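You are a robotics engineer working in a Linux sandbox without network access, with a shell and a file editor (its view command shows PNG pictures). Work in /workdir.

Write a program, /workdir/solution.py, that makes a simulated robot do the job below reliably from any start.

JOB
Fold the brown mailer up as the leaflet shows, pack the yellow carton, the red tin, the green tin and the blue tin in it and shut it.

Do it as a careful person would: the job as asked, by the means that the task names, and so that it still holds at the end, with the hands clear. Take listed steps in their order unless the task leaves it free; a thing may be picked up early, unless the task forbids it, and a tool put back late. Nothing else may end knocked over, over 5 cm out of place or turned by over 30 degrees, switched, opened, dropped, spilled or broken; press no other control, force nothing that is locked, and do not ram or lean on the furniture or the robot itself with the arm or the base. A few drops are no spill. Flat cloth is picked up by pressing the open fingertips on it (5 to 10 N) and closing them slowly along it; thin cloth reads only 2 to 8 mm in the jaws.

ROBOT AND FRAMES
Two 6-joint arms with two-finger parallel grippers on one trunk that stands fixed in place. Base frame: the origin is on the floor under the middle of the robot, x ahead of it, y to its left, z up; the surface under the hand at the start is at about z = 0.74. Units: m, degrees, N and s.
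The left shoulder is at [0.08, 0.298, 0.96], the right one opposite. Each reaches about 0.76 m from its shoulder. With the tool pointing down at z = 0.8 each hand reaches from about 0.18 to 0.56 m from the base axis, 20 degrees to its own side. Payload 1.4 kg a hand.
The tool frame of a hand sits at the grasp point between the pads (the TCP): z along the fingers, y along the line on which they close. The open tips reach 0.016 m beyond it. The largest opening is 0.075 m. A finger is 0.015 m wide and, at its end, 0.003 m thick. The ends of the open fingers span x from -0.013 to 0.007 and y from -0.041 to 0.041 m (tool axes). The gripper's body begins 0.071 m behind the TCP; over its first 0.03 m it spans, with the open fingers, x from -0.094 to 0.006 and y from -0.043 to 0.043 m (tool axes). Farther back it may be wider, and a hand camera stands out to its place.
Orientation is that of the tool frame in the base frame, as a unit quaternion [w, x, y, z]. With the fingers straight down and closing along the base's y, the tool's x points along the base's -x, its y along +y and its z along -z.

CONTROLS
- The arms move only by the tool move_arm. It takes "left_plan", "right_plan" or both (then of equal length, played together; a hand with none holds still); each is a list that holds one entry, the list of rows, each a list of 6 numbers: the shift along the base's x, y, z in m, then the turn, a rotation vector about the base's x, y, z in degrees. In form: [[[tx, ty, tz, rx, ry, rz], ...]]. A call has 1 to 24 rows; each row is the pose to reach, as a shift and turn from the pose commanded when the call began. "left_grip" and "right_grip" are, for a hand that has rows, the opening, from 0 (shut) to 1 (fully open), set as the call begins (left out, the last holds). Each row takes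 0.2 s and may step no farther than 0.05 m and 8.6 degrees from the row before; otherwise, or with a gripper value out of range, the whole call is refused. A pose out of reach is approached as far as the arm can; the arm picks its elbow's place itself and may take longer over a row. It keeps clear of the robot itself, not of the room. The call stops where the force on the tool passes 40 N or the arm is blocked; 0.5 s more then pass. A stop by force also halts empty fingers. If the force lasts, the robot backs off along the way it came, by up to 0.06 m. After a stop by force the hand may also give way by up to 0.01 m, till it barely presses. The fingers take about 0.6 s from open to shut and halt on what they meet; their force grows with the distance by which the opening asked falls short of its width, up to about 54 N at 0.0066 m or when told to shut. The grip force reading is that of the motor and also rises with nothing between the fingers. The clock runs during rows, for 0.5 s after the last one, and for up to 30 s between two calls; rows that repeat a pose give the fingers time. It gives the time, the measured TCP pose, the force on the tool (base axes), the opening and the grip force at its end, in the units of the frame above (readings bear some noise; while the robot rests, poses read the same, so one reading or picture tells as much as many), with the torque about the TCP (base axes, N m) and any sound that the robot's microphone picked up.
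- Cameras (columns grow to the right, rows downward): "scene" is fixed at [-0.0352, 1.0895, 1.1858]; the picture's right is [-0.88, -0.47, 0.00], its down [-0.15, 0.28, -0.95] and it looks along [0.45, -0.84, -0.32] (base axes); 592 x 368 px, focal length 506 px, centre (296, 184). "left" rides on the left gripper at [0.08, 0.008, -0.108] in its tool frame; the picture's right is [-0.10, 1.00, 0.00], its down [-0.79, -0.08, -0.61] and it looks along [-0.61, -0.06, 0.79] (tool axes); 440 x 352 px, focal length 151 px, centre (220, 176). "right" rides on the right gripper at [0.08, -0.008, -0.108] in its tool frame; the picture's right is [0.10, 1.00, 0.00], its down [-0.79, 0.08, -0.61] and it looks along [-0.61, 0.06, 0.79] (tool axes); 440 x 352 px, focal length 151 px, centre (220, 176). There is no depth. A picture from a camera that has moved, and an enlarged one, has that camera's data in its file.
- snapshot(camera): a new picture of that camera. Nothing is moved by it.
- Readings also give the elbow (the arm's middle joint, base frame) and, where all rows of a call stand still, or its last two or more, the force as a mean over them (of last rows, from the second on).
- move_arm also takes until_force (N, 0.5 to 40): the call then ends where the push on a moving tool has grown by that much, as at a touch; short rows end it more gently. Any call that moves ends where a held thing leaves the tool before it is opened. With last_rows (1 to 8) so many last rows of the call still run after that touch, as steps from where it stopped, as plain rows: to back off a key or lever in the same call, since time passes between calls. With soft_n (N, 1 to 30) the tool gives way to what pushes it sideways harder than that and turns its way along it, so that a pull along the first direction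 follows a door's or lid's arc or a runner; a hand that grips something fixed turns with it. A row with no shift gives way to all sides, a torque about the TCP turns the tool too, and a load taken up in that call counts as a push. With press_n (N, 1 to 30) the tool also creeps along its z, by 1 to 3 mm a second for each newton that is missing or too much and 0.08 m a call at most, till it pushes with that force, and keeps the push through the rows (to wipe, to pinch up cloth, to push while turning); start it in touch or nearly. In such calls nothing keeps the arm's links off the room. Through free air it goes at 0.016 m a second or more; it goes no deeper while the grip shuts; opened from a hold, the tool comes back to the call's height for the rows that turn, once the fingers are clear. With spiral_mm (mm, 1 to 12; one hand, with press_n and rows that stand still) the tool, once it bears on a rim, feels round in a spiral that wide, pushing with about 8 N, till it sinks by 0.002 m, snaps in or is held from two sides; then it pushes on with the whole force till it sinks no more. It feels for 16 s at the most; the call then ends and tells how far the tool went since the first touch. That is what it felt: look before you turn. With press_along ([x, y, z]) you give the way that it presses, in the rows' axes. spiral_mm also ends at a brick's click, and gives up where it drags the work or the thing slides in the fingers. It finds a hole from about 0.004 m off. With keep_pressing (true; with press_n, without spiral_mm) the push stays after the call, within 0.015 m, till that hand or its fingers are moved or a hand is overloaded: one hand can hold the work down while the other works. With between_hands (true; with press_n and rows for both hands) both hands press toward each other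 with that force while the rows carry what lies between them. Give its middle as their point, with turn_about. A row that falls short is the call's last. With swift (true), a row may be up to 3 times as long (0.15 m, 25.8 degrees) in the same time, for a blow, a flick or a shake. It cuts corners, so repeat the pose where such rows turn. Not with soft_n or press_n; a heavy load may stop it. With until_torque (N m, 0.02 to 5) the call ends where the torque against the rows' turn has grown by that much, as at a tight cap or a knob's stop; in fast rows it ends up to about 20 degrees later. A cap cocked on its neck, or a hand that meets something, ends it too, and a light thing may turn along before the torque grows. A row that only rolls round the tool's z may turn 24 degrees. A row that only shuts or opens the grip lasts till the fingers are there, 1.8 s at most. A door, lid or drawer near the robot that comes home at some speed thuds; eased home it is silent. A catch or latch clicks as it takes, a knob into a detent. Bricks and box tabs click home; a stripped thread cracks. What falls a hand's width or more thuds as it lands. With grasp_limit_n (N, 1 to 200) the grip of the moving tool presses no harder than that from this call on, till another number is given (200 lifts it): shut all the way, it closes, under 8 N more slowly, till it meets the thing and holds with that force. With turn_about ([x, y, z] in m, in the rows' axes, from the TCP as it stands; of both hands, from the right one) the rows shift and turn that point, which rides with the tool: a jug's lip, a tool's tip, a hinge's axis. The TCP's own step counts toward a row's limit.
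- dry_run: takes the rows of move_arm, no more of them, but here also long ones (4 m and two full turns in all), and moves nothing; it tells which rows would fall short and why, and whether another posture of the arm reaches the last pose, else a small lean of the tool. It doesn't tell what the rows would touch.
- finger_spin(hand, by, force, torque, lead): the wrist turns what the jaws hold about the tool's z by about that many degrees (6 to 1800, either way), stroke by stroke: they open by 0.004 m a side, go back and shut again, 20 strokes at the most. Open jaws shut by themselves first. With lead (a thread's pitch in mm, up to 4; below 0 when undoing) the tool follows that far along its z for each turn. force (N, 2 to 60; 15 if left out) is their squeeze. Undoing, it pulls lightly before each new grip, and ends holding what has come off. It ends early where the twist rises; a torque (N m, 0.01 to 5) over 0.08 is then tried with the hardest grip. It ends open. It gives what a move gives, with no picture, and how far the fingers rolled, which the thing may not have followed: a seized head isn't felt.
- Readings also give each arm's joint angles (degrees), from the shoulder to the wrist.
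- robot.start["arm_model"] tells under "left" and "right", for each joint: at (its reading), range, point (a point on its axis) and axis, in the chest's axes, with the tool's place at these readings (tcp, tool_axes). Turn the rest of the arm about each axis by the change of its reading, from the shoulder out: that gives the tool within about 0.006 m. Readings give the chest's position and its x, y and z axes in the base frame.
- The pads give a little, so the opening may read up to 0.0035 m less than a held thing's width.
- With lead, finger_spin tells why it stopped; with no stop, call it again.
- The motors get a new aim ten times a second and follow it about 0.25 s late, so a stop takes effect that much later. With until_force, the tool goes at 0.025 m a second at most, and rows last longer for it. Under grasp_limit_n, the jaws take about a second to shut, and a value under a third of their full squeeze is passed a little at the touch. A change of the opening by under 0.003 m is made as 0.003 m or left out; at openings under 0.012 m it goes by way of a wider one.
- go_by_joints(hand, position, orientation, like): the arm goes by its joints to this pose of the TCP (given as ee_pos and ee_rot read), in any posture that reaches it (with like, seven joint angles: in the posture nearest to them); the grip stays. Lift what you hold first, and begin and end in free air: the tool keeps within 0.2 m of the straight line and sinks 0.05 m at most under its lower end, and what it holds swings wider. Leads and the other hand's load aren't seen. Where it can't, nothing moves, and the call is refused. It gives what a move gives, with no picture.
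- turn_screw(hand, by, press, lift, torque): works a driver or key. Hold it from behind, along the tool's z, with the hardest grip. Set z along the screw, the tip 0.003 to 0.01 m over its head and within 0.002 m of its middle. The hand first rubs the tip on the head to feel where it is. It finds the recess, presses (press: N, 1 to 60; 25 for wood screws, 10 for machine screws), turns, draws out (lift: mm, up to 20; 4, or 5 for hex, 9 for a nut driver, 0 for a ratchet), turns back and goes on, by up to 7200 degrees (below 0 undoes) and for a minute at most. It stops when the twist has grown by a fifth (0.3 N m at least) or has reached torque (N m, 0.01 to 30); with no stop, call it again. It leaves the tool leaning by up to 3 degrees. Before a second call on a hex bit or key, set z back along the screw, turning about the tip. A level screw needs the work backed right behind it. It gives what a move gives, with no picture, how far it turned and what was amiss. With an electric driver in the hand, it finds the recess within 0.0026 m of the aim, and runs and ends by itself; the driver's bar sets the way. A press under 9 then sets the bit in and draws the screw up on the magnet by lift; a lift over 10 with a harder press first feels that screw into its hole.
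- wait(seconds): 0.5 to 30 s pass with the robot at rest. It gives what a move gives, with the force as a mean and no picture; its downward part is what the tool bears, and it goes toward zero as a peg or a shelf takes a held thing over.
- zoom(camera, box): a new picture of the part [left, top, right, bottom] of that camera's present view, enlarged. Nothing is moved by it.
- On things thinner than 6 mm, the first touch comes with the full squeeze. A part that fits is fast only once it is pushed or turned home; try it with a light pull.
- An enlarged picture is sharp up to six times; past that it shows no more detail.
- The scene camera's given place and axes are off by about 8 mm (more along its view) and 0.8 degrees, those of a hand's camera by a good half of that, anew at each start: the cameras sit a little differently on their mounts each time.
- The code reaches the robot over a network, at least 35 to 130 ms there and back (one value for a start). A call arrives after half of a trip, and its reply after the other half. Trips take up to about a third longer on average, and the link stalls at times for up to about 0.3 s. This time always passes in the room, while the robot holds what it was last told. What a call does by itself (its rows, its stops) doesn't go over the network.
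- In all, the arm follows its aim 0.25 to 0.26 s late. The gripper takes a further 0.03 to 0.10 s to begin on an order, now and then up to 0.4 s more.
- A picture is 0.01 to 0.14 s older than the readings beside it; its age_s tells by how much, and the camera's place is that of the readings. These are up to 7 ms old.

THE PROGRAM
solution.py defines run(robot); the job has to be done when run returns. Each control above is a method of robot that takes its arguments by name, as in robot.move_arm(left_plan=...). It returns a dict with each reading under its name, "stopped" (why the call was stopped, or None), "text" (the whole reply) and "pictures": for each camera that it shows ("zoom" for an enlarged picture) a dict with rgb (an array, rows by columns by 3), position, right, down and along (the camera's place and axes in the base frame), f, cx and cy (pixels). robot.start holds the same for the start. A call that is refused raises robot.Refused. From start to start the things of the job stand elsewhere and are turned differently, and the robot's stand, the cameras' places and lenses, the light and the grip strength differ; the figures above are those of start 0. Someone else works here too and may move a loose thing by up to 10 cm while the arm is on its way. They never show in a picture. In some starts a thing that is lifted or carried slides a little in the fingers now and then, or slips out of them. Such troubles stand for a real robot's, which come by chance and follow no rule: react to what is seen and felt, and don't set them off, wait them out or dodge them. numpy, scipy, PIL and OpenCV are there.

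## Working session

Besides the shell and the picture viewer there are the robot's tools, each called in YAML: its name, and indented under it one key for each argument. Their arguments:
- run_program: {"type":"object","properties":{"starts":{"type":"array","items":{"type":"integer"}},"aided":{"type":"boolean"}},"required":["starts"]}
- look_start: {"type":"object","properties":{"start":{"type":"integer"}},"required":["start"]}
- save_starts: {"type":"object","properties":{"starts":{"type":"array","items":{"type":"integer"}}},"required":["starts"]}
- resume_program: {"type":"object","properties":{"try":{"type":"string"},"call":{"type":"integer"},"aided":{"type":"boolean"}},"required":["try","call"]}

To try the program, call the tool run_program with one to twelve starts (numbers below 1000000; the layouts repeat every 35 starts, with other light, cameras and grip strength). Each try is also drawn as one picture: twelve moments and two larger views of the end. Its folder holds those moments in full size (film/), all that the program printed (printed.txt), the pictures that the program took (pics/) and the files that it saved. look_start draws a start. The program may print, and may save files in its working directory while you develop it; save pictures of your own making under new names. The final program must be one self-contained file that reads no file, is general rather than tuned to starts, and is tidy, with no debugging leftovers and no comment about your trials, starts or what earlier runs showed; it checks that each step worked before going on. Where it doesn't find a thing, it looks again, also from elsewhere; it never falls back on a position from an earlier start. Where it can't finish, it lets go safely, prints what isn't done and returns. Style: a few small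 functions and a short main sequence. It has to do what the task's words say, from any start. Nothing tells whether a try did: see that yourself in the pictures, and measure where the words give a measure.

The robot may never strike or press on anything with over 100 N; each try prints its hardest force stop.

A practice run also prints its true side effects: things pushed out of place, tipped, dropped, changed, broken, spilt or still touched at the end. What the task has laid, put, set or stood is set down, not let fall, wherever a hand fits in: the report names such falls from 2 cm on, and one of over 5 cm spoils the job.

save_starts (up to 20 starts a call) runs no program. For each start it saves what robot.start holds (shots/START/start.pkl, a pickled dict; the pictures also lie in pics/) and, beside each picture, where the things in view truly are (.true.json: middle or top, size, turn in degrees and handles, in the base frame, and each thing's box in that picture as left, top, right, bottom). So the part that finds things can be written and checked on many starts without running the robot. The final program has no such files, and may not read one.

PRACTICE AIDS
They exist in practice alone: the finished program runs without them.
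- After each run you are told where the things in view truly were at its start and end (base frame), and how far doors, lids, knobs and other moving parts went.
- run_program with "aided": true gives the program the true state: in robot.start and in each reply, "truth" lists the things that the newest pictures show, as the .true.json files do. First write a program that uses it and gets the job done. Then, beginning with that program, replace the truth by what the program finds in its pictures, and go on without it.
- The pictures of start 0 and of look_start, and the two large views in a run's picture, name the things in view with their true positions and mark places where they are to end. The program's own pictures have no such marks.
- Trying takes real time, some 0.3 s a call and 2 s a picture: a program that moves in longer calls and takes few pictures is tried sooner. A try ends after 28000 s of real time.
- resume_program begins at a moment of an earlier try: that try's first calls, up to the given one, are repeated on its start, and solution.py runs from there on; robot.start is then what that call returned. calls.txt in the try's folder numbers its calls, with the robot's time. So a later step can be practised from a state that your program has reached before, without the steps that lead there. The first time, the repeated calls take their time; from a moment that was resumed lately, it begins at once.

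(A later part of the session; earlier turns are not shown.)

run_program:
  starts: [14,7,8,2,6,0]
  aided: true

```text
start 14: the program ran to its end; ended at 226 s after 106 calls; force stops 0; side effects: none; picture: runs/074_start14/film.png
truly, at the start (base frame, m): brown mailer middle [0.372, 0.043, 0.741], turned -92.0 degrees; yellow carton middle [0.529, -0.175, 0.751], turned -54.0 degrees; brown mailer inside top [0.376, 0.043, 0.743], turned -92.0 degrees; red tin middle [0.313, 0.359, 0.75], turned 120.0 degrees; green tin middle [0.526, 0.245, 0.75], turned -123.0 degrees; blue tin middle [0.27, -0.25, 0.75], turned -76.0 degrees; brown mailer right front ear middle [0.272, -0.082, 0.741], turned to -0.0 degrees (shut 90.0, open 0.0); brown mailer right outer wall middle [0.367, -0.093, 0.741], turned to 0.0 degrees (shut 90.0, open 0.0); brown mailer front wall middle [0.276, 0.047, 0.741], turned to 0.0 degrees (shut 90.0, open 0.0); brown mailer right wall top middle [0.365, -0.129, 0.741], turned to 0.0 degrees (shut 90.0, open 0.0); brown mailer right inner wall middle [0.364, -0.164, 0.741], turned to 0.0 degrees (shut 90.0, open 0.0); brown mailer left front ear middle [0.282, 0.175, 0.741], turned to -0.0 degrees (shut 90.0, open 0.0); brown mailer left outer wall middle [0.378, 0.179, 0.741], turned to 0.0 degrees (shut 90.0, open 0.0); brown mailer left wall top middle [0.379, 0.215, 0.741], turned to 0.0 degrees (shut 90.0, open 0.0); brown mailer right back ear middle [0.462, -0.089, 0.741], turned to 0.0 degrees (shut 90.0, open 0.0); brown mailer left inner wall middle [0.381, 0.25, 0.741], turned to 0.0 degrees (shut 90.0, open 0.0)
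truly, at the end (base frame, m): brown mailer middle [0.372, 0.043, 0.741], turned -92.0 degrees; yellow carton middle [0.529, -0.175, 0.751], turned -54.0 degrees; brown mailer inside top [0.376, 0.043, 0.743], turned -92.0 degrees; red tin middle [0.313, 0.359, 0.75], turned 120.0 degrees; green tin middle [0.526, 0.245, 0.75], turned -123.0 degrees; blue tin middle [0.27, -0.25, 0.75], turned -76.0 degrees; brown mailer left inner wall middle [0.381, 0.25, 0.741], turned to 0.0 degrees (shut 90.0, open 0.0); brown mailer left front ear middle [0.282, 0.175, 0.741], turned to -0.0 degrees (shut 90.0, open 0.0); brown mailer left wall top middle [0.379, 0.215, 0.741], turned to 0.0 degrees (shut 90.0, open 0.0); brown mailer left outer wall middle [0.378, 0.179, 0.741], turned to 0.0 degrees (shut 90.0, open 0.0); brown mailer right inner wall middle [0.364, -0.164, 0.741], turned to 0.0 degrees (shut 90.0, open 0.0); brown mailer left back ear middle [0.473, 0.168, 0.741], turned to 0.0 degrees (shut 90.0, open 0.0); brown mailer front wall middle [0.276, 0.047, 0.741], turned to 0.0 degrees (shut 90.0, open 0.0); brown mailer right wall top middle [0.365, -0.129, 0.741], turned to 0.0 degrees (shut 90.0, open 0.0); brown mailer right front ear middle [0.272, -0.082, 0.741], turned to -0.0 degrees (shut 90.0, open 0.0); brown mailer right outer wall middle [0.367, -0.093, 0.741], turned to 0.0 degrees (shut 90.0, open 0.0)
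truly, parts that move: brown mailer right front ear turns from 90 (shut) to 0 (open) degrees: -0 at the start, -0 to -0 on the way, -0 at the end; brown mailer right outer wall turns from 90 (shut) to 0 (open) degrees: 0 at the start, 0 to 0 on the way, 0 at the end; brown mailer front wall turns from 90 (shut) to 0 (open) degrees: 0 at the start, 0 to 0 on the way, 0 at the end; brown mailer right wall top turns from 90 (shut) to 0 (open) degrees: 0 at the start, 0 to 0 on the way, 0 at the end; brown mailer right inner wall turns from 90 (shut) to 0 (open) degrees: 0 at the start, 0 to 0 on the way, 0 at the end; brown mailer left front ear turns from 90 (shut) to 0 (open) degrees: -0 at the start, -0 to -0 on the way, -0 at the end; brown mailer left outer wall turns from 90 (shut) to 0 (open) degrees: 0 at the start, 0 to 0 on the way, 0 at the end; brown mailer left wall top turns from 90 (shut) to 0 (open) degrees: 0 at the start, 0 to 0 on the way, 0 at the end
Stopped, as the yellow carton is nowhere to be seen. Not done: finding the things, folding
!!! withdraw left Failed('the yellow carton is nowhere to be seen')
!!! withdraw right Failed('the yellow carton is nowhere to be seen')
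end 106 real 178 cpu 26

start 7: the program ran to its end; ended at 3054 s after 1744 calls; force stops 1, the hardest at 40 N; side effects: none; picture: runs/074_start7/film.png
truly, at the start (base frame, m): brown mailer middle [0.283, -0.076, 0.741], turned -122.0 degrees; yellow carton middle [0.206, -0.376, 0.751], turned 113.0 degrees; brown mailer inside top [0.287, -0.078, 0.743], turned -122.0 degrees; red tin middle [0.274, 0.206, 0.75], turned -175.0 degrees; green tin middle [0.417, 0.22, 0.75], turned -131.0 degrees; blue tin middle [0.289, -0.523, 0.75], turned 92.0 degrees; brown mailer left front ear middle [0.27, 0.084, 0.741], turned to -0.0 degrees (shut 90.0, open 0.0); brown mailer left outer wall middle [0.355, 0.04, 0.741], turned to 0.0 degrees (shut 90.0, open 0.0); brown mailer front wall middle [0.202, -0.025, 0.741], turned to 0.0 degrees (shut 90.0, open 0.0); brown mailer left wall top middle [0.374, 0.07, 0.741], turned to 0.0 degrees (shut 90.0, open 0.0); brown mailer right back ear middle [0.296, -0.235, 0.741], turned to 0.0 degrees (shut 90.0, open 0.0); brown mailer left inner wall middle [0.393, 0.1, 0.741], turned to 0.0 degrees (shut 90.0, open 0.0); brown mailer left back ear middle [0.432, -0.017, 0.741], turned to 0.0 degrees (shut 90.0, open 0.0); brown mailer right lid wing middle [0.385, -0.276, 0.741], turned to 0.0 degrees (shut 90.0, open 0.0); brown mailer back wall middle [0.365, -0.127, 0.741], turned to -0.0 degrees (shut 90.0, open 0.0); brown mailer right outer wall middle [0.212, -0.191, 0.741], turned to 0.0 degrees (shut 90.0, open 0.0)
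truly, at the end (base frame, m): brown mailer middle [0.395, -0.038, 0.741], turned -92.0 degrees; yellow carton middle [0.394, -0.095, 0.754], turned 176.0 degrees; brown mailer inside top [0.399, -0.038, 0.743], turned -92.0 degrees; red tin middle [0.376, 0.015, 0.753], turned 19.0 degrees; green tin middle [0.423, -0.007, 0.753], turned -131.0 degrees; blue tin middle [0.383, -0.045, 0.753], turned 136.0 degrees; brown mailer right outer wall middle [0.392, -0.141, 0.774], turned to 89.6 degrees (shut 90.0, open 0.0); brown mailer right wall top middle [0.392, -0.138, 0.806], turned to 92.9 degrees (shut 90.0, open 0.0); brown mailer right inner wall middle [0.392, -0.134, 0.774], turned to 86.5 degrees (shut 90.0, open 0.0); brown mailer left outer wall middle [0.399, 0.066, 0.774], turned to 89.6 degrees (shut 90.0, open 0.0); brown mailer left wall top middle [0.399, 0.063, 0.806], turned to 91.8 degrees (shut 90.0, open 0.0); brown mailer left inner wall middle [0.399, 0.059, 0.774], turned to 87.6 degrees (shut 90.0, open 0.0); brown mailer right lid wing middle [0.431, -0.13, 0.87], turned to 91.5 degrees (shut 90.0, open 0.0); brown mailer left lid wing middle [0.438, 0.048, 0.87], turned to 101.0 degrees (shut 90.0, open 0.0); brown mailer front wall middle [0.332, -0.035, 0.774], turned to 90.4 degrees (shut 90.0, open 0.0); brown mailer back wall middle [0.459, -0.04, 0.774], turned to 91.1 degrees (shut 90.0, open 0.0)
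truly, parts that move: brown mailer left front ear turns from 90 (shut) to 0 (open) degrees: -0 at the start, -48 to 140 on the way, 89.6 at the end; brown mailer left outer wall turns from 90 (shut) to 0 (open) degrees: 0 at the start, -0.2 to 90.4 on the way, 89.6 at the end; brown mailer front wall turns from 90 (shut) to 0 (open) degrees: 0 at the start, 0 to 151.9 on the way, 90.4 at the end; brown mailer left wall top turns from 90 (shut) to 0 (open) degrees: 0 at the start, -3.6 to 94.3 on the way, 91.8 at the end; brown mailer right back ear turns from 90 (shut) to 0 (open) degrees: 0 at the start, -37.4 to 148 on the way, 89.6 at the end; brown mailer left inner wall turns from 90 (shut) to 0 (open) degrees: 0 at the start, -0.1 to 107 on the way, 87.6 at the end; brown mailer left back ear turns from 90 (shut) to 0 (open) degrees: 0 at the start, -37.4 to 145 on the way, 89.6 at the end; brown mailer right lid wing turns from 90 (shut) to 0 (open) degrees: 0 at the start, -24 to 155.3 on the way, 91.5 at the end
!!! NOT DONE pry up the front 234
STOP 247 stopped in row 1 (right hand): the force on the tool passed its limit at 40 N (th
!!! withdraw right Failed('a hand bumped into something')
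!!! NOT DONE pry up the front 254
!!! withdraw left Failed('the card does not give way')
!!! NOT DONE turn in the left front ear 1000
STOP 1511 stopped in row 24 (right hand): the held thing left the tool; the commanded pose
Traceback (most recent call last):
  File "solution.py", line 2093, in _
    mark(cell, f'bring {xyyaw(goal)}'); return old(cell, goal)
                                               ~~~^^^^^^^^^^^^
  File "solution.py", line 1897, in bring
    play(cell, strokes)
    ~~~~^^^^^^^^^^^^^^^
  File "solution.py", line 1228, in drag
    approach(cell, stroke, Z)
    ~~~~~~~~^^^^^^^^^^^^^^^^^
  File "solution.py", line 1130, in approach
    if not cell.other(arm).push.any() and not cell.look():
                                              ~~~~~~~~~^^
  File "solution.py", line 2050, in _new
    def _new(*a, **k): return f(old, *a, **k)
                              ~^^^^^^^^^^^^^^
  File "solution.py", line 2080, in _
    print(f'   [{self.robot.n}] {callers(2)} {xyyaw(M.place)} err {None if tp is None else xyyaw(M.place) - tp[:3]} n{M.agree} s{SHARE[0]:.3f} {ang}')
                                                                                                                      ^^^^^^^
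AttributeError: 'Mailer' object has no attribute 'agree'
end 1744 real 2564 cpu 486

start 8: the program ran to its end; ended at 2292 s after 1363 calls; force stops 2, the hardest at 40 N; side effects: none; picture: runs/074_start8/film.png
truly, at the start (base frame, m): brown mailer middle [0.336, 0.009, 0.741], turned -105.0 degrees; yellow carton middle [0.21, -0.316, 0.751], turned -15.0 degrees; brown mailer inside top [0.339, 0.008, 0.743], turned -105.0 degrees; red tin middle [0.228, 0.318, 0.75], turned -8.0 degrees; green tin middle [0.395, 0.379, 0.75], turned 19.0 degrees; blue tin middle [0.453, -0.342, 0.75], turned 34.0 degrees; brown mailer right outer wall middle [0.299, -0.122, 0.741], turned to 0.0 degrees (shut 90.0, open 0.0); brown mailer right wall top middle [0.29, -0.156, 0.741], turned to 0.0 degrees (shut 90.0, open 0.0); brown mailer right back ear middle [0.393, -0.14, 0.741], turned to 0.0 degrees (shut 90.0, open 0.0); brown mailer left front ear middle [0.278, 0.159, 0.741], turned to -0.0 degrees (shut 90.0, open 0.0); brown mailer left outer wall middle [0.372, 0.14, 0.741], turned to 0.0 degrees (shut 90.0, open 0.0); brown mailer right inner wall middle [0.28, -0.19, 0.741], turned to 0.0 degrees (shut 90.0, open 0.0); brown mailer left wall top middle [0.381, 0.175, 0.741], turned to 0.0 degrees (shut 90.0, open 0.0); brown mailer right front ear middle [0.21, -0.089, 0.741], turned to -0.0 degrees (shut 90.0, open 0.0); brown mailer front wall middle [0.243, 0.035, 0.741], turned to 0.0 degrees (shut 90.0, open 0.0); brown mailer left inner wall middle [0.391, 0.209, 0.741], turned to 0.0 degrees (shut 90.0, open 0.0)
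truly, at the end (base frame, m): brown mailer middle [0.395, -0.101, 0.741], turned -90.0 degrees; yellow carton middle [0.284, -0.513, 0.751], turned 2.0 degrees; brown mailer inside top [0.399, -0.101, 0.743], turned -90.0 degrees; red tin middle [0.228, 0.318, 0.75], turned -8.0 degrees; green tin middle [0.395, 0.379, 0.75], turned 19.0 degrees; blue tin middle [0.402, -0.509, 0.75], turned 41.0 degrees; brown mailer right inner wall middle [0.393, -0.306, 0.755], turned to 25.1 degrees (shut 90.0, open 0.0); brown mailer right lid wing middle [0.476, -0.218, 0.869], turned to -0.4 degrees (shut 90.0, open 0.0); brown mailer right front ear middle [0.353, -0.202, 0.777], turned to 87.6 degrees (shut 90.0, open 0.0); brown mailer right wall top middle [0.394, -0.273, 0.742], turned to -0.4 degrees (shut 90.0, open 0.0); brown mailer right outer wall middle [0.394, -0.237, 0.742], turned to 0.0 degrees (shut 90.0, open 0.0); brown mailer right back ear middle [0.434, -0.203, 0.776], turned to 86.4 degrees (shut 90.0, open 0.0); brown mailer tuck flap middle [0.491, -0.102, 0.958], turned to 0.1 degrees (shut 90.0, open 0.0); brown mailer left wall top middle [0.396, 0.042, 0.796], turned to 40.1 degrees (shut 90.0, open 0.0); brown mailer front wall middle [0.326, -0.101, 0.773], turned to 80.6 degrees (shut 90.0, open 0.0); brown mailer lid middle [0.477, -0.102, 0.868], turned to -1.1 degrees (shut 90.0, open 0.0)
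truly, parts that move: brown mailer right outer wall turns from 90 (shut) to 0 (open) degrees: 0 at the start, -0.2 to 0.5 on the way, 0 at the end; brown mailer right wall top turns from 90 (shut) to 0 (open) degrees: 0 at the start, -2.8 to 7.5 on the way, -0.4 at the end; brown mailer right back ear turns from 90 (shut) to 0 (open) degrees: 0 at the start, -25.9 to 146.1 on the way, 86.4 at the end; brown mailer left front ear turns from 90 (shut) to 0 (open) degrees: -0 at the start, -46.6 to 140.5 on the way, 83.3 at the end; brown mailer left outer wall turns from 90 (shut) to 0 (open) degrees: 0 at the start, -0.2 to 90.4 on the way, 51.4 at the end; brown mailer right inner wall turns from 90 (shut) to 0 (open) degrees: 0 at the start, -0.1 to 59.2 on the way, 25.1 at the end; brown mailer left wall top turns from 90 (shut) to 0 (open) degrees: 0 at the start, -2.1 to 77 on the way, 40.1 at the end; brown mailer right front ear turns from 90 (shut) to 0 (open) degrees: -0 at the start, -24.4 to 148 on the way, 87.6 at the end
!!! NOT DONE roll over the left side 1232
!!! NOT DONE roll over the left side 1272
!!! NOT DONE roll over the left side 1314
STOP 1338 stopped in row 2 (left hand): the held thing left the tool; the commanded pose i
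!!! NOT DONE roll over the left side 1358
Stopped, as the hands did not manage to roll over the left side. Not done: folding the mai
!!! withdraw left Failed('the hands did not manage to roll over the left side')
!!! withdraw right Failed('the hands did not manage to roll over the left side')
end 1363 real 1709 cpu 143

start 2: the program ran to its end; ended at 254 s after 141 calls; force stops 0; side effects: none; picture: runs/074_start2/film.png
truly, at the start (base frame, m): brown mailer middle [0.309, -0.028, 0.741], turned -98.0 degrees; yellow carton middle [0.377, -0.406, 0.751], turned -22.0 degrees; brown mailer inside top [0.313, -0.029, 0.743], turned -98.0 degrees; red tin middle [0.398, 0.273, 0.75], turned -35.0 degrees; green tin middle [0.448, 0.178, 0.75], turned -97.0 degrees; blue tin middle [0.259, -0.339, 0.75], turned -143.0 degrees; brown mailer left outer wall middle [0.328, 0.106, 0.741], turned to 0.0 degrees (shut 90.0, open 0.0); brown mailer left wall top middle [0.334, 0.142, 0.741], turned to 0.0 degrees (shut 90.0, open 0.0); brown mailer left inner wall middle [0.339, 0.177, 0.741], turned to 0.0 degrees (shut 90.0, open 0.0); brown mailer left front ear middle [0.233, 0.113, 0.741], turned to -0.0 degrees (shut 90.0, open 0.0); brown mailer left back ear middle [0.422, 0.086, 0.741], turned to 0.0 degrees (shut 90.0, open 0.0); brown mailer right wall top middle [0.284, -0.198, 0.741], turned to 0.0 degrees (shut 90.0, open 0.0); brown mailer right inner wall middle [0.279, -0.233, 0.741], turned to 0.0 degrees (shut 90.0, open 0.0); brown mailer right outer wall middle [0.289, -0.163, 0.741], turned to 0.0 degrees (shut 90.0, open 0.0); brown mailer right back ear middle [0.385, -0.169, 0.741], turned to 0.0 degrees (shut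 90.0, open 0.0); brown mailer front wall middle [0.214, -0.014, 0.741], turned to 0.0 degrees (shut 90.0, open 0.0)
truly, at the end (base frame, m): brown mailer middle [0.309, -0.028, 0.741], turned -98.0 degrees; yellow carton middle [0.444, -0.472, 0.751], turned -24.0 degrees; brown mailer inside top [0.313, -0.029, 0.743], turned -98.0 degrees; red tin middle [0.398, 0.273, 0.75], turned -35.0 degrees; green tin middle [0.398, 0.387, 0.75], turned -93.0 degrees; blue tin middle [0.33, -0.528, 0.75], turned 154.0 degrees; brown mailer left inner wall middle [0.339, 0.177, 0.741], turned to 0.0 degrees (shut 90.0, open 0.0); brown mailer right inner wall middle [0.279, -0.233, 0.741], turned to 0.0 degrees (shut 90.0, open 0.0); brown mailer left wall top middle [0.334, 0.142, 0.741], turned to 0.0 degrees (shut 90.0, open 0.0); brown mailer right wall top middle [0.284, -0.198, 0.741], turned to 0.0 degrees (shut 90.0, open 0.0); brown mailer left front ear middle [0.233, 0.113, 0.741], turned to -0.0 degrees (shut 90.0, open 0.0); brown mailer left outer wall middle [0.328, 0.106, 0.741], turned to 0.0 degrees (shut 90.0, open 0.0); brown mailer right outer wall middle [0.289, -0.163, 0.741], turned to 0.0 degrees (shut 90.0, open 0.0); brown mailer right back ear middle [0.385, -0.169, 0.741], turned to 0.0 degrees (shut 90.0, open 0.0); brown mailer left back ear middle [0.422, 0.086, 0.741], turned to 0.0 degrees (shut 90.0, open 0.0); brown mailer right front ear middle [0.196, -0.142, 0.741], turned to -0.0 degrees (shut 90.0, open 0.0)
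truly, parts that move: brown mailer left outer wall turns from 90 (shut) to 0 (open) degrees: 0 at the start, 0 to 0 on the way, 0 at the end; brown mailer left wall top turns from 90 (shut) to 0 (open) degrees: 0 at the start, 0 to 0 on the way, 0 at the end; brown mailer left inner wall turns from 90 (shut) to 0 (open) degrees: 0 at the start, 0 to 0 on the way, 0 at the end; brown mailer left front ear turns from 90 (shut) to 0 (open) degrees: -0 at the start, -0 to -0 on the way, -0 at the end; brown mailer left back ear turns from 90 (shut) to 0 (open) degrees: 0 at the start, 0 to 0 on the way, 0 at the end; brown mailer right wall top turns from 90 (shut) to 0 (open) degrees: 0 at the start, 0 to 0 on the way, 0 at the end; brown mailer right inner wall turns from 90 (shut) to 0 (open) degrees: 0 at the start, 0 to 0 on the way, 0 at the end; brown mailer right outer wall turns from 90 (shut) to 0 (open) degrees: 0 at the start, 0 to 0 on the way, 0 at the end
Stopped, as the yellow carton is nowhere to be seen. Not done: folding the mailer, packing
!!! withdraw left Failed('the yellow carton is nowhere to be seen')
!!! withdraw right Failed('the yellow carton is nowhere to be seen')
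end 141 real 198 cpu 23

start 6: the program ran to its end; ended at 174 s after 82 calls; force stops 0; side effects: none; picture: runs/074_start6/film.png
truly, at the start (base frame, m): brown mailer middle [0.442, -0.016, 0.741], turned -81.0 degrees; yellow carton middle [0.637, -0.343, 0.751], turned -27.0 degrees; brown mailer inside top [0.446, -0.015, 0.743], turned -81.0 degrees; red tin middle [0.516, 0.26, 0.75], turned 91.0 degrees; green tin middle [0.558, 0.176, 0.75], turned -49.0 degrees; blue tin middle [0.351, -0.37, 0.75], turned 139.0 degrees; brown mailer right front ear middle [0.369, -0.158, 0.741], turned to -0.0 degrees (shut 90.0, open 0.0); brown mailer left front ear middle [0.327, 0.096, 0.741], turned to -0.0 degrees (shut 90.0, open 0.0); brown mailer front wall middle [0.347, -0.032, 0.741], turned to 0.0 degrees (shut 90.0, open 0.0); brown mailer right outer wall middle [0.464, -0.15, 0.741], turned to 0.0 degrees (shut 90.0, open 0.0); brown mailer right wall top middle [0.47, -0.186, 0.741], turned to 0.0 degrees (shut 90.0, open 0.0); brown mailer left outer wall middle [0.42, 0.118, 0.741], turned to 0.0 degrees (shut 90.0, open 0.0); brown mailer right inner wall middle [0.475, -0.22, 0.741], turned to 0.0 degrees (shut 90.0, open 0.0); brown mailer left wall top middle [0.414, 0.154, 0.741], turned to 0.0 degrees (shut 90.0, open 0.0); brown mailer left inner wall middle [0.408, 0.188, 0.741], turned to 0.0 degrees (shut 90.0, open 0.0); brown mailer right back ear middle [0.557, -0.128, 0.741], turned to 0.0 degrees (shut 90.0, open 0.0)
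truly, at the end (base frame, m): brown mailer middle [0.442, -0.016, 0.741], turned -81.0 degrees; yellow carton middle [0.637, -0.343, 0.751], turned -27.0 degrees; brown mailer inside top [0.446, -0.015, 0.743], turned -81.0 degrees; red tin middle [0.516, 0.26, 0.75], turned 91.0 degrees; green tin middle [0.558, 0.176, 0.75], turned -49.0 degrees; blue tin middle [0.351, -0.37, 0.75], turned 139.0 degrees; brown mailer left inner wall middle [0.408, 0.188, 0.741], turned to 0.0 degrees (shut 90.0, open 0.0); brown mailer left wall top middle [0.414, 0.154, 0.741], turned to 0.0 degrees (shut 90.0, open 0.0); brown mailer left front ear middle [0.327, 0.096, 0.741], turned to -0.0 degrees (shut 90.0, open 0.0); brown mailer left outer wall middle [0.42, 0.118, 0.741], turned to 0.0 degrees (shut 90.0, open 0.0); brown mailer right front ear middle [0.369, -0.158, 0.741], turned to -0.0 degrees (shut 90.0, open 0.0); brown mailer right inner wall middle [0.475, -0.22, 0.741], turned to 0.0 degrees (shut 90.0, open 0.0); brown mailer right wall top middle [0.47, -0.186, 0.741], turned to 0.0 degrees (shut 90.0, open 0.0); brown mailer right outer wall middle [0.464, -0.15, 0.741], turned to 0.0 degrees (shut 90.0, open 0.0); brown mailer left back ear middle [0.515, 0.126, 0.741], turned to 0.0 degrees (shut 90.0, open 0.0); brown mailer front wall middle [0.347, -0.032, 0.741], turned to 0.0 degrees (shut 90.0, open 0.0)
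truly, parts that move: brown mailer right front ear turns from 90 (shut) to 0 (open) degrees: -0 at the start, -0 to -0 on the way, -0 at the end; brown mailer left front ear turns from 90 (shut) to 0 (open) degrees: -0 at the start, -0 to -0 on the way, -0 at the end; brown mailer front wall turns from 90 (shut) to 0 (open) degrees: 0 at the start, 0 to 0 on the way, 0 at the end; brown mailer right outer wall turns from 90 (shut) to 0 (open) degrees: 0 at the start, 0 to 0 on the way, 0 at the end; brown mailer right wall top turns from 90 (shut) to 0 (open) degrees: 0 at the start, 0 to 0 on the way, 0 at the end; brown mailer left outer wall turns from 90 (shut) to 0 (open) degrees: 0 at the start, 0 to 0 on the way, 0 at the end; brown mailer right inner wall turns from 90 (shut) to 0 (open) degrees: 0 at the start, 0 to 0 on the way, 0 at the end; brown mailer left wall top turns from 90 (shut) to 0 (open) degrees: 0 at the start, 0 to 0 on the way, 0 at the end
Stopped, as the yellow carton is nowhere to be seen. Not done: finding the things, folding
!!! withdraw left Failed('the yellow carton is nowhere to be seen')
!!! withdraw right Failed('the yellow carton is nowhere to be seen')
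end 82 real 138 cpu 16

start 0: the program ran to its end; ended at 165 s after 87 calls; force stops 0; side effects: none; picture: runs/074_start0/film.png
truly, at the start (base frame, m): brown mailer middle [0.394, 0.09, 0.741], turned -101.0 degrees; yellow carton middle [0.201, -0.098, 0.751], turned 2.0 degrees; brown mailer inside top [0.398, 0.089, 0.743], turned -101.0 degrees; red tin middle [0.266, 0.393, 0.75], turned 20.0 degrees; green tin middle [0.445, 0.396, 0.75], turned -23.0 degrees; blue tin middle [0.204, -0.244, 0.75], turned 75.0 degrees; brown mailer right front ear middle [0.277, -0.018, 0.741], turned to -0.0 degrees (shut 90.0, open 0.0); brown mailer left wall top middle [0.427, 0.259, 0.741], turned to 0.0 degrees (shut 90.0, open 0.0); brown mailer left inner wall middle [0.434, 0.293, 0.741], turned to 0.0 degrees (shut 90.0, open 0.0); brown mailer left outer wall middle [0.42, 0.224, 0.741], turned to 0.0 degrees (shut 90.0, open 0.0); brown mailer left front ear middle [0.325, 0.234, 0.741], turned to -0.0 degrees (shut 90.0, open 0.0); brown mailer right outer wall middle [0.369, -0.044, 0.741], turned to 0.0 degrees (shut 90.0, open 0.0); brown mailer right wall top middle [0.362, -0.079, 0.741], turned to 0.0 degrees (shut 90.0, open 0.0); brown mailer right inner wall middle [0.355, -0.113, 0.741], turned to 0.0 degrees (shut 90.0, open 0.0); brown mailer front wall middle [0.3, 0.108, 0.741], turned to 0.0 degrees (shut 90.0, open 0.0); brown mailer left back ear middle [0.512, 0.198, 0.741], turned to 0.0 degrees (shut 90.0, open 0.0)
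truly, at the end (base frame, m): brown mailer middle [0.394, 0.09, 0.741], turned -101.0 degrees; yellow carton middle [0.201, -0.098, 0.751], turned 2.0 degrees; brown mailer inside top [0.398, 0.089, 0.743], turned -101.0 degrees; red tin middle [0.266, 0.393, 0.75], turned 20.0 degrees; green tin middle [0.445, 0.396, 0.75], turned -23.0 degrees; blue tin middle [0.204, -0.244, 0.75], turned 75.0 degrees; brown mailer left front ear middle [0.325, 0.234, 0.741], turned to -0.0 degrees (shut 90.0, open 0.0); brown mailer left inner wall middle [0.434, 0.293, 0.741], turned to 0.0 degrees (shut 90.0, open 0.0); brown mailer left wall top middle [0.427, 0.259, 0.741], turned to 0.0 degrees (shut 90.0, open 0.0); brown mailer left outer wall middle [0.42, 0.224, 0.741], turned to 0.0 degrees (shut 90.0, open 0.0); brown mailer front wall middle [0.3, 0.108, 0.741], turned to 0.0 degrees (shut 90.0, open 0.0); brown mailer left back ear middle [0.512, 0.198, 0.741], turned to 0.0 degrees (shut 90.0, open 0.0); brown mailer right inner wall middle [0.355, -0.113, 0.741], turned to 0.0 degrees (shut 90.0, open 0.0); brown mailer back wall middle [0.489, 0.072, 0.741], turned to -0.0 degrees (shut 90.0, open 0.0); brown mailer right wall top middle [0.362, -0.079, 0.741], turned to 0.0 degrees (shut 90.0, open 0.0); brown mailer right front ear middle [0.277, -0.018, 0.741], turned to -0.0 degrees (shut 90.0, open 0.0)
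truly, parts that move: brown mailer right front ear turns from 90 (shut) to 0 (open) degrees: -0 at the start, -0 to -0 on the way, -0 at the end; brown mailer left wall top turns from 90 (shut) to 0 (open) degrees: 0 at the start, 0 to 0 on the way, 0 at the end; brown mailer left inner wall turns from 90 (shut) to 0 (open) degrees: 0 at the start, 0 to 0 on the way, 0 at the end; brown mailer left outer wall turns from 90 (shut) to 0 (open) degrees: 0 at the start, 0 to 0 on the way, 0 at the end; brown mailer left front ear turns from 90 (shut) to 0 (open) degrees: -0 at the start, -0 to -0 on the way, -0 at the end; brown mailer right outer wall turns from 90 (shut) to 0 (open) degrees: 0 at the start, 0 to 0 on the way, 0 at the end; brown mailer right wall top turns from 90 (shut) to 0 (open) degrees: 0 at the start, 0 to 0 on the way, 0 at the end; brown mailer right inner wall turns from 90 (shut) to 0 (open) degrees: 0 at the start, 0 to 0 on the way, 0 at the end
Stopped, as the yellow carton is nowhere to be seen. Not done: finding the things, folding
!!! withdraw left Failed('the yellow carton is nowhere to be seen')
!!! withdraw right Failed('the yellow carton is nowhere to be seen')
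end 87 real 136 cpu 16
```

```bash
cd /workdir; ls; wc -l src/*.py dev/*.py; ls runs | tail -20
```

```text
__pycache__
dev
pics
runs
shots
solution.py
src
src_old
start0
   178 src/10_geometry.py
   123 src/20_mailer.py
   261 src/30_vision.py
   122 src/40_arm.py
   215 src/50_cell.py
   138 src/60_calibrate.py
   215 src/70_strokes.py
   172 src/75_goods.py
   244 src/80_folding.py
    67 src/85_closing.py
   102 src/86_steps.py
   136 src/88_main.py
    19 dev/an.py
   117 dev/base.py
    23 dev/colors.py
     9 dev/colors2.py
    17 dev/crops.py
    20 dev/e1.py
    18 dev/e10.py
    42 dev/e11.py
    33 dev/e12.py
    27 dev/e13.py
    15 dev/e14.py
     8 dev/e15.py
     8 dev/e16.py
    12 dev/e17.py
    17 dev/e18.py
    42 dev/e2.py
    33 dev/e3.py
    42 dev/e4.py
    19 dev/e5.py
    15 dev/e6.py
    23 dev/e7.py
     8 dev/e8.py
    20 dev/e9.py
     9 dev/ed.py
    25 dev/feas.py
    35 dev/flat.py
    35 dev/fr.py
    32 dev/fr2.py
     2 dev/full.py
   157 dev/harness.py
   142 dev/harness_old.py
    18 dev/layouts.py
    42 dev/lib.py
    20 dev/plan_map.py
    65 dev/rig0.py
    18 dev/sheet.py
    16 dev/t.py
     8 dev/t2.py
    25 dev/t3.py
    12 dev/t4.py
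    17 dev/t5.py
    34 dev/t6.py
    29 dev/t7.py
    16 dev/t8.py
    10 dev/tr.py
  3327 total
062_start14
063_start14
064_start14
065_start14
066_start14
067_start14
068_start14
069_start14
070_start14
071_start14
072_start14
073_start14
073_start7
073_start8
074_start0
074_start14
074_start2
074_start6
074_start7
074_start8
```

```bash
cd /workdir; cat src/10_geometry.py src/20_mailer.py
```

```text
import copy
import itertools
from functools import partial

import cv2
import numpy as np
from scipy.ndimage import map_coordinates
from scipy.optimize import least_squares
from scipy.spatial.transform import Rotation

SIDE = {'left': 1, 'right': -1}
OTHER = {'left': 'right', 'right': 'left'}
TABLE = 0.74
X, Y, Z = np.eye(3)


class Failed(Exception):
    """A step could not be done."""


# ---------------------------------------------------------------- geometry

def unit(v):
    v = np.asarray(v, float)
    return v / np.maximum(np.linalg.norm(v, axis=-1, keepdims=True), 1e-12)


def dot(a, b):
    return (a * b).sum(-1)


def sind(deg):
    return np.sin(np.radians(deg))


def cosd(deg):
    return np.cos(np.radians(deg))


def angle(y, x):
    return np.degrees(np.arctan2(y, x))


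def rot(axis, deg):
    return Rotation.from_rotvec(unit(axis) * np.radians(deg)).as_matrix()


def rotvec(R):
    return Rotation.from_matrix(R).as_rotvec(degrees=True)


def pose(p=(0, 0, 0), R=np.eye(3)):
    p, R = np.asarray(p, float), np.asarray(R, float)
    T = np.zeros(np.broadcast_shapes(p.shape[:-1], R.shape[:-2]) + (4, 4))
    T[..., :3, :3], T[..., :3, 3], T[..., 3, 3] = R, p, 1
    return T


def small(x):
    """A pose from a shift in mm and a rotation vector in degrees."""
    return pose(np.asarray(x[:3]) / 1000, cv2.Rodrigues(np.radians(np.asarray(x[3:6], float)))[0])


def inv(T):
    R = np.swapaxes(T[..., :3, :3], -1, -2)
    return pose(-(R @ T[..., :3, 3:])[..., 0], R)


def apply(T, points):
    return np.asarray(points, float) @ T[:3, :3].T + T[:3, 3]


def turn_about(point, axis, deg):
    R = cv2.Rodrigues(unit(axis) * np.radians(deg))[0]
    return pose(point - R @ point, R)


def offset(A, B):
    """Shift (m) and turn (degrees) that lead from pose A to pose B."""
    return np.r_[B[:3, 3] - A[:3, 3], rotvec(B[:3, :3] @ A[:3, :3].T)]


def shifted(A, step):
    return pose(A[:3, 3] + step[:3], cv2.Rodrigues(np.radians(step[3:]))[0] @ A[:3, :3])


def distance(A, B):
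    step = offset(A, B)
    return np.linalg.norm(step[:3]), np.linalg.norm(step[3:])


def within(A, B, shift, turn):
    return np.less(distance(A, B), (shift, turn)).all()


def moved(poses, shift):
    return pose(shift) @ poses


def blend(A, B, share):
    return shifted(A, offset(A, B) * share)


def in_steps(rows, shift, turn):
    """Rows of poses (one for each hand) that lead from the first of these rows through the others in short steps."""
    steps = []
    for last, row in zip(rows, rows[1:]):
        count = int(np.max([np.divide(distance(A, B), (shift, turn)) for A, B in zip(last, row)])) + 1
        steps += [[blend(A, B, (i + 1) / count) for A, B in zip(last, row)] for i in range(count)]
    return np.array(steps)


def on_table(x, y, yaw):
    return pose([x, y, TABLE], rot(Z, yaw))


def axes(z, x_hint):
    z = unit(z)
    x = unit(x_hint - z * dot(z, x_hint)[..., None])
    return np.stack([x, np.cross(z, x), z], -1)


def leaning(lean, toward, spin=0):
    """Fingers down, with the hand leaning toward a compass angle; without spin, one finger lies over the other."""
    back = cosd(toward) * X + sind(toward) * Y
    return axes(-sind(lean) * back - cosd(lean) * Z, np.cross(Z, back)) @ rot(Z, spin)


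DOWN = axes(-Z, -X)


# ---------------------------------------------------------------- arm kinematics

UPPER_ARM, FOREARM, FOREARM_BEND, WRIST_LINK = 0.264, 0.2522, 13.78, 0.074
WRIST = np.array([-0.0441, 0, -0.1665])
JOINT_RANGE = np.array([[-148, 173], [-88, 118], [30, 175], [-88, 88], [2, 178], [-118, 118]], float)


def arm_plane(side, swing):
    heading = -side * swing[..., None]
    return cosd(heading) * X + sind(heading) * Y, cosd(heading) * Y - sind(heading) * X


def forward(side, q):
    """Tool pose, and shoulder, elbow, wrist joint and wrist centre, for joint angles q."""
    out, across = arm_plane(side, q[..., 0])
    pitch = np.cumsum(q[..., 1:4], -1) - [0, FOREARM_BEND, 0]
    links = [sind(pitch[..., i, None]) * out + cosd(pitch[..., i, None]) * Z for i in range(3)]
    joints = [np.array([0.06, 0.3 * side, 0.96]) + 0.02 * out]
    for link, length in zip(links, (UPPER_ARM, FOREARM, WRIST_LINK)):
        joints.append(joints[-1] + length * link)
    z = sind(q[..., 4, None]) * links[2] - side * cosd(q[..., 4, None]) * across
    level = np.cross(across, links[2])
    R = axes(z, cosd(q[..., 5, None]) * level - side * sind(q[..., 5, None]) * np.cross(z, level))
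    return pose(joints[-1] - R @ WRIST, R), np.stack(joints, -2)


def inverse(side, T):
    """Joint angles for tool poses T; out of reach shows as an elbow angle below its range."""
    x, z = T[..., :3, 0], T[..., :3, 2]
    wrist = T[..., :3, 3] + T[..., :3, :3] @ WRIST - [0.06, 0.3 * side, 0.96]
    swing = -side * angle(wrist[..., 1], wrist[..., 0])
    out, across = arm_plane(side, np.asarray(swing))
    link = unit(z - across * dot(z, across)[..., None])
    level = np.cross(across, link)
    joint = wrist - WRIST_LINK * link - 0.02 * out
    bend = (dot(joint, joint) - UPPER_ARM ** 2 - FOREARM ** 2) / (2 * UPPER_ARM * FOREARM)
    elbow = np.degrees(np.arccos(np.clip(bend, -1, 1)))
    lift = angle(dot(joint, out), joint[..., 2]) - angle(FOREARM * sind(elbow), UPPER_ARM + FOREARM * cosd(elbow))
    elbow = elbow + FOREARM_BEND
    pitch = angle(dot(link, out), link[..., 2]) % 360
    return np.stack([swing, lift, elbow, pitch - lift - elbow, angle(dot(z, link), -side * dot(z, across)),
                     angle(-side * dot(x, np.cross(z, level)), dot(x, level))], -1)


def joint_room(q):
    """Degrees left to the nearest joint limit."""
    return np.minimum(q - JOINT_RANGE[:, 0], JOINT_RANGE[:, 1] - q).min(-1)


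# ---------------------------------------------------------------- the mailer as a tree of hinged panels

CARD = 0.0028


class Panel:
    """A convex piece of the flat blank (mm; x runs from front to lid, y to the left), hinged along its first edge."""

    def __init__(self, parent, outline, creases=(0,), mirror=(1, 1)):
        self.parent, self.creases = parent, creases
        self.outline = np.c_[np.array(outline) * mirror / 1000, np.full(len(outline), CARD / 2)]
        self.edges = np.roll(self.outline, -1, 0) - self.outline
        normals = unit(np.cross(self.edges, Z))
        self.normals = normals * np.sign(dot(normals, self.outline - self.outline.mean(0)))[:, None]
        self.hinge = self.outline[:2].mean(0)
        self.out = -self.normals[0]
        self.axis = np.cross(self.out, Z)

    def beyond(self, points):
        """How far points of the flat blank lie outside the outline (negative within)."""
        return (points @ self.normals.T - dot(self.normals, self.outline)).max(-1)


def blank():
    wall = [(64, -100), (64, 100), (128.6, 100), (128.6, -100)]
    ear = [(127.3, 100), (66.8, 100), (67.5, 157), (70, 160.3), (111.5, 160.3), (125.5, 134)]
    tuck = [(253.3, -88), (253.3, 88), (296, 88), (308.5, 82.5), (313.8, 70), (313.8, -70), (308.5, -82.5), (296, -88)]
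    wing = [(248.7, 91.6), (130.5, 91.6), (140, 114.6), (160, 133.6), (185, 148.4), (229, 148.4)]
    panels = {
        'base': Panel(None, [(-64, -103.2), (-64, 103.2), (64, 103.2), (64, -103.2)], (0, 1, 2, 3)),
        'front': Panel('base', wall, (0, 1, 3), (-1, 1)),
        'back': Panel('base', wall, (0, 1, 2, 3)),
        'lid': Panel('back', [(128.6, -91.6), (128.6, 91.6), (253.3, 91.6), (253.3, -91.6)], (0, 1, 2, 3)),
        'tuck': Panel('lid', tuck)}
    for name, s in SIDE.items():
        panels.update({
            name + ' front ear': Panel('front', ear, mirror=(-1, s)),
            name + ' back ear': Panel('back', ear, mirror=(1, s)),
            name + ' wing': Panel('lid', wing, mirror=(1, s)),
            name + ' outer': Panel('base', [(-65.3, 103.2), (65.3, 103.2), (65.3, 168.3), (-65.3, 168.3)], (0, 2), (1, s)),
            name + ' top': Panel(name + ' outer', [(-62, 168.3), (62, 168.3), (62, 175.2), (-62, 175.2)], (0, 2), (1, s)),
            name + ' inner': Panel(name + ' top', [(-61.7, 175.2), (61.7, 175.2), (58.8, 238.5), (-58.8, 238.5)],
                                   mirror=(1, s))})
    return panels


PANELS = blank()
HINGES = list(PANELS)[1:]


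def lineage(name):
    return [name] + lineage(PANELS[name].parent) if name != 'base' else []


class Mailer:
    """Where the mailer stands and how far each crease is folded (degrees)."""

    def __init__(self, place, angles=None):
        self.place = place
        self.angles = dict.fromkeys(HINGES, 0.0) | (angles or {})
        self.frames = {'base': place}
        for name in HINGES:
            panel = PANELS[name]
            self.frames[name] = self.frames[panel.parent] @ turn_about(panel.hinge, panel.axis, self.angles[name])

    def folded(self, angles):
        return Mailer(self.place, self.angles | angles)

    def at(self, place):
        return Mailer(place, self.angles)

    def slid(self, goal, count):
        return [self.at(blend(self.place, goal, share)) for share in np.linspace(0, 1, count)]

    def rim(self):
        frames = np.array(list(self.frames.values()))[EDGE_PANEL]
        return (frames[:, :3, :3] @ EDGE_POINT[..., None])[..., 0] + frames[:, :3, 3]

    def point(self, name, along, out, above=0.0):
        """A point of a panel: along its hinge, out from it, and above its inner face."""
        panel = PANELS[name]
        return apply(self.frames[name], panel.hinge + along * np.abs(panel.axis) + out * panel.out + above * Z)

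    def way(self, name, vector):
        return self.frames[name][:3, :3] @ vector

    def clearance(self, points, names=PANELS):
        """Distance from the points to the nearest of these panels."""
        least = np.full(points.shape[:-1], np.inf)
        for name in names:
            local = apply(inv(self.frames[name]), points)
            least = np.minimum(least, np.hypot(np.maximum(PANELS[name].beyond(local), 0), local[..., 2] - CARD / 2))
        return least - CARD / 2

    def hits(self, eye, points):
        """For each panel, where rays from the eye meet it: 1 at the given points, infinite for a miss."""
        shares = []
        for name, panel in PANELS.items():
            back = inv(self.frames[name])
            start, ray = apply(back, eye), (points - eye) @ back[:3, :3].T
            share = (CARD / 2 - start[2]) / (ray[:, 2] + 1e-12)
            shares.append(np.where((share > 0) & (panel.beyond(start + share[:, None] * ray) < 0), share, np.inf))
        return np.array(shares).T


def edge_samples():
    """Points along all panel edges: panel number, place, outward normal, and whether the edge is a crease."""
    rows = []
    for number, panel in enumerate(PANELS.values()):
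        for i, (start, edge, normal) in enumerate(zip(panel.outline, panel.edges, panel.normals)):
            length = np.linalg.norm(edge)
            for step in np.arange(0.004, length - 0.003, 0.004):
                p = start + edge * step / length
                notch, tab = p[0] < -0.128 and abs(p[1]) < 0.013, abs(p[1]) > 0.238 and 0.019 < abs(p[0]) < 0.05
                if not notch and not tab:
                    rows.append((number, p, normal, i in panel.creases))
    return [np.array(column) for column in zip(*rows)]


EDGE_PANEL, EDGE_POINT, EDGE_NORMAL, EDGE_CREASE = edge_samples()
CARRIES = np.array([[hinge in lineage(name) for hinge in HINGES] for name in PANELS])
```

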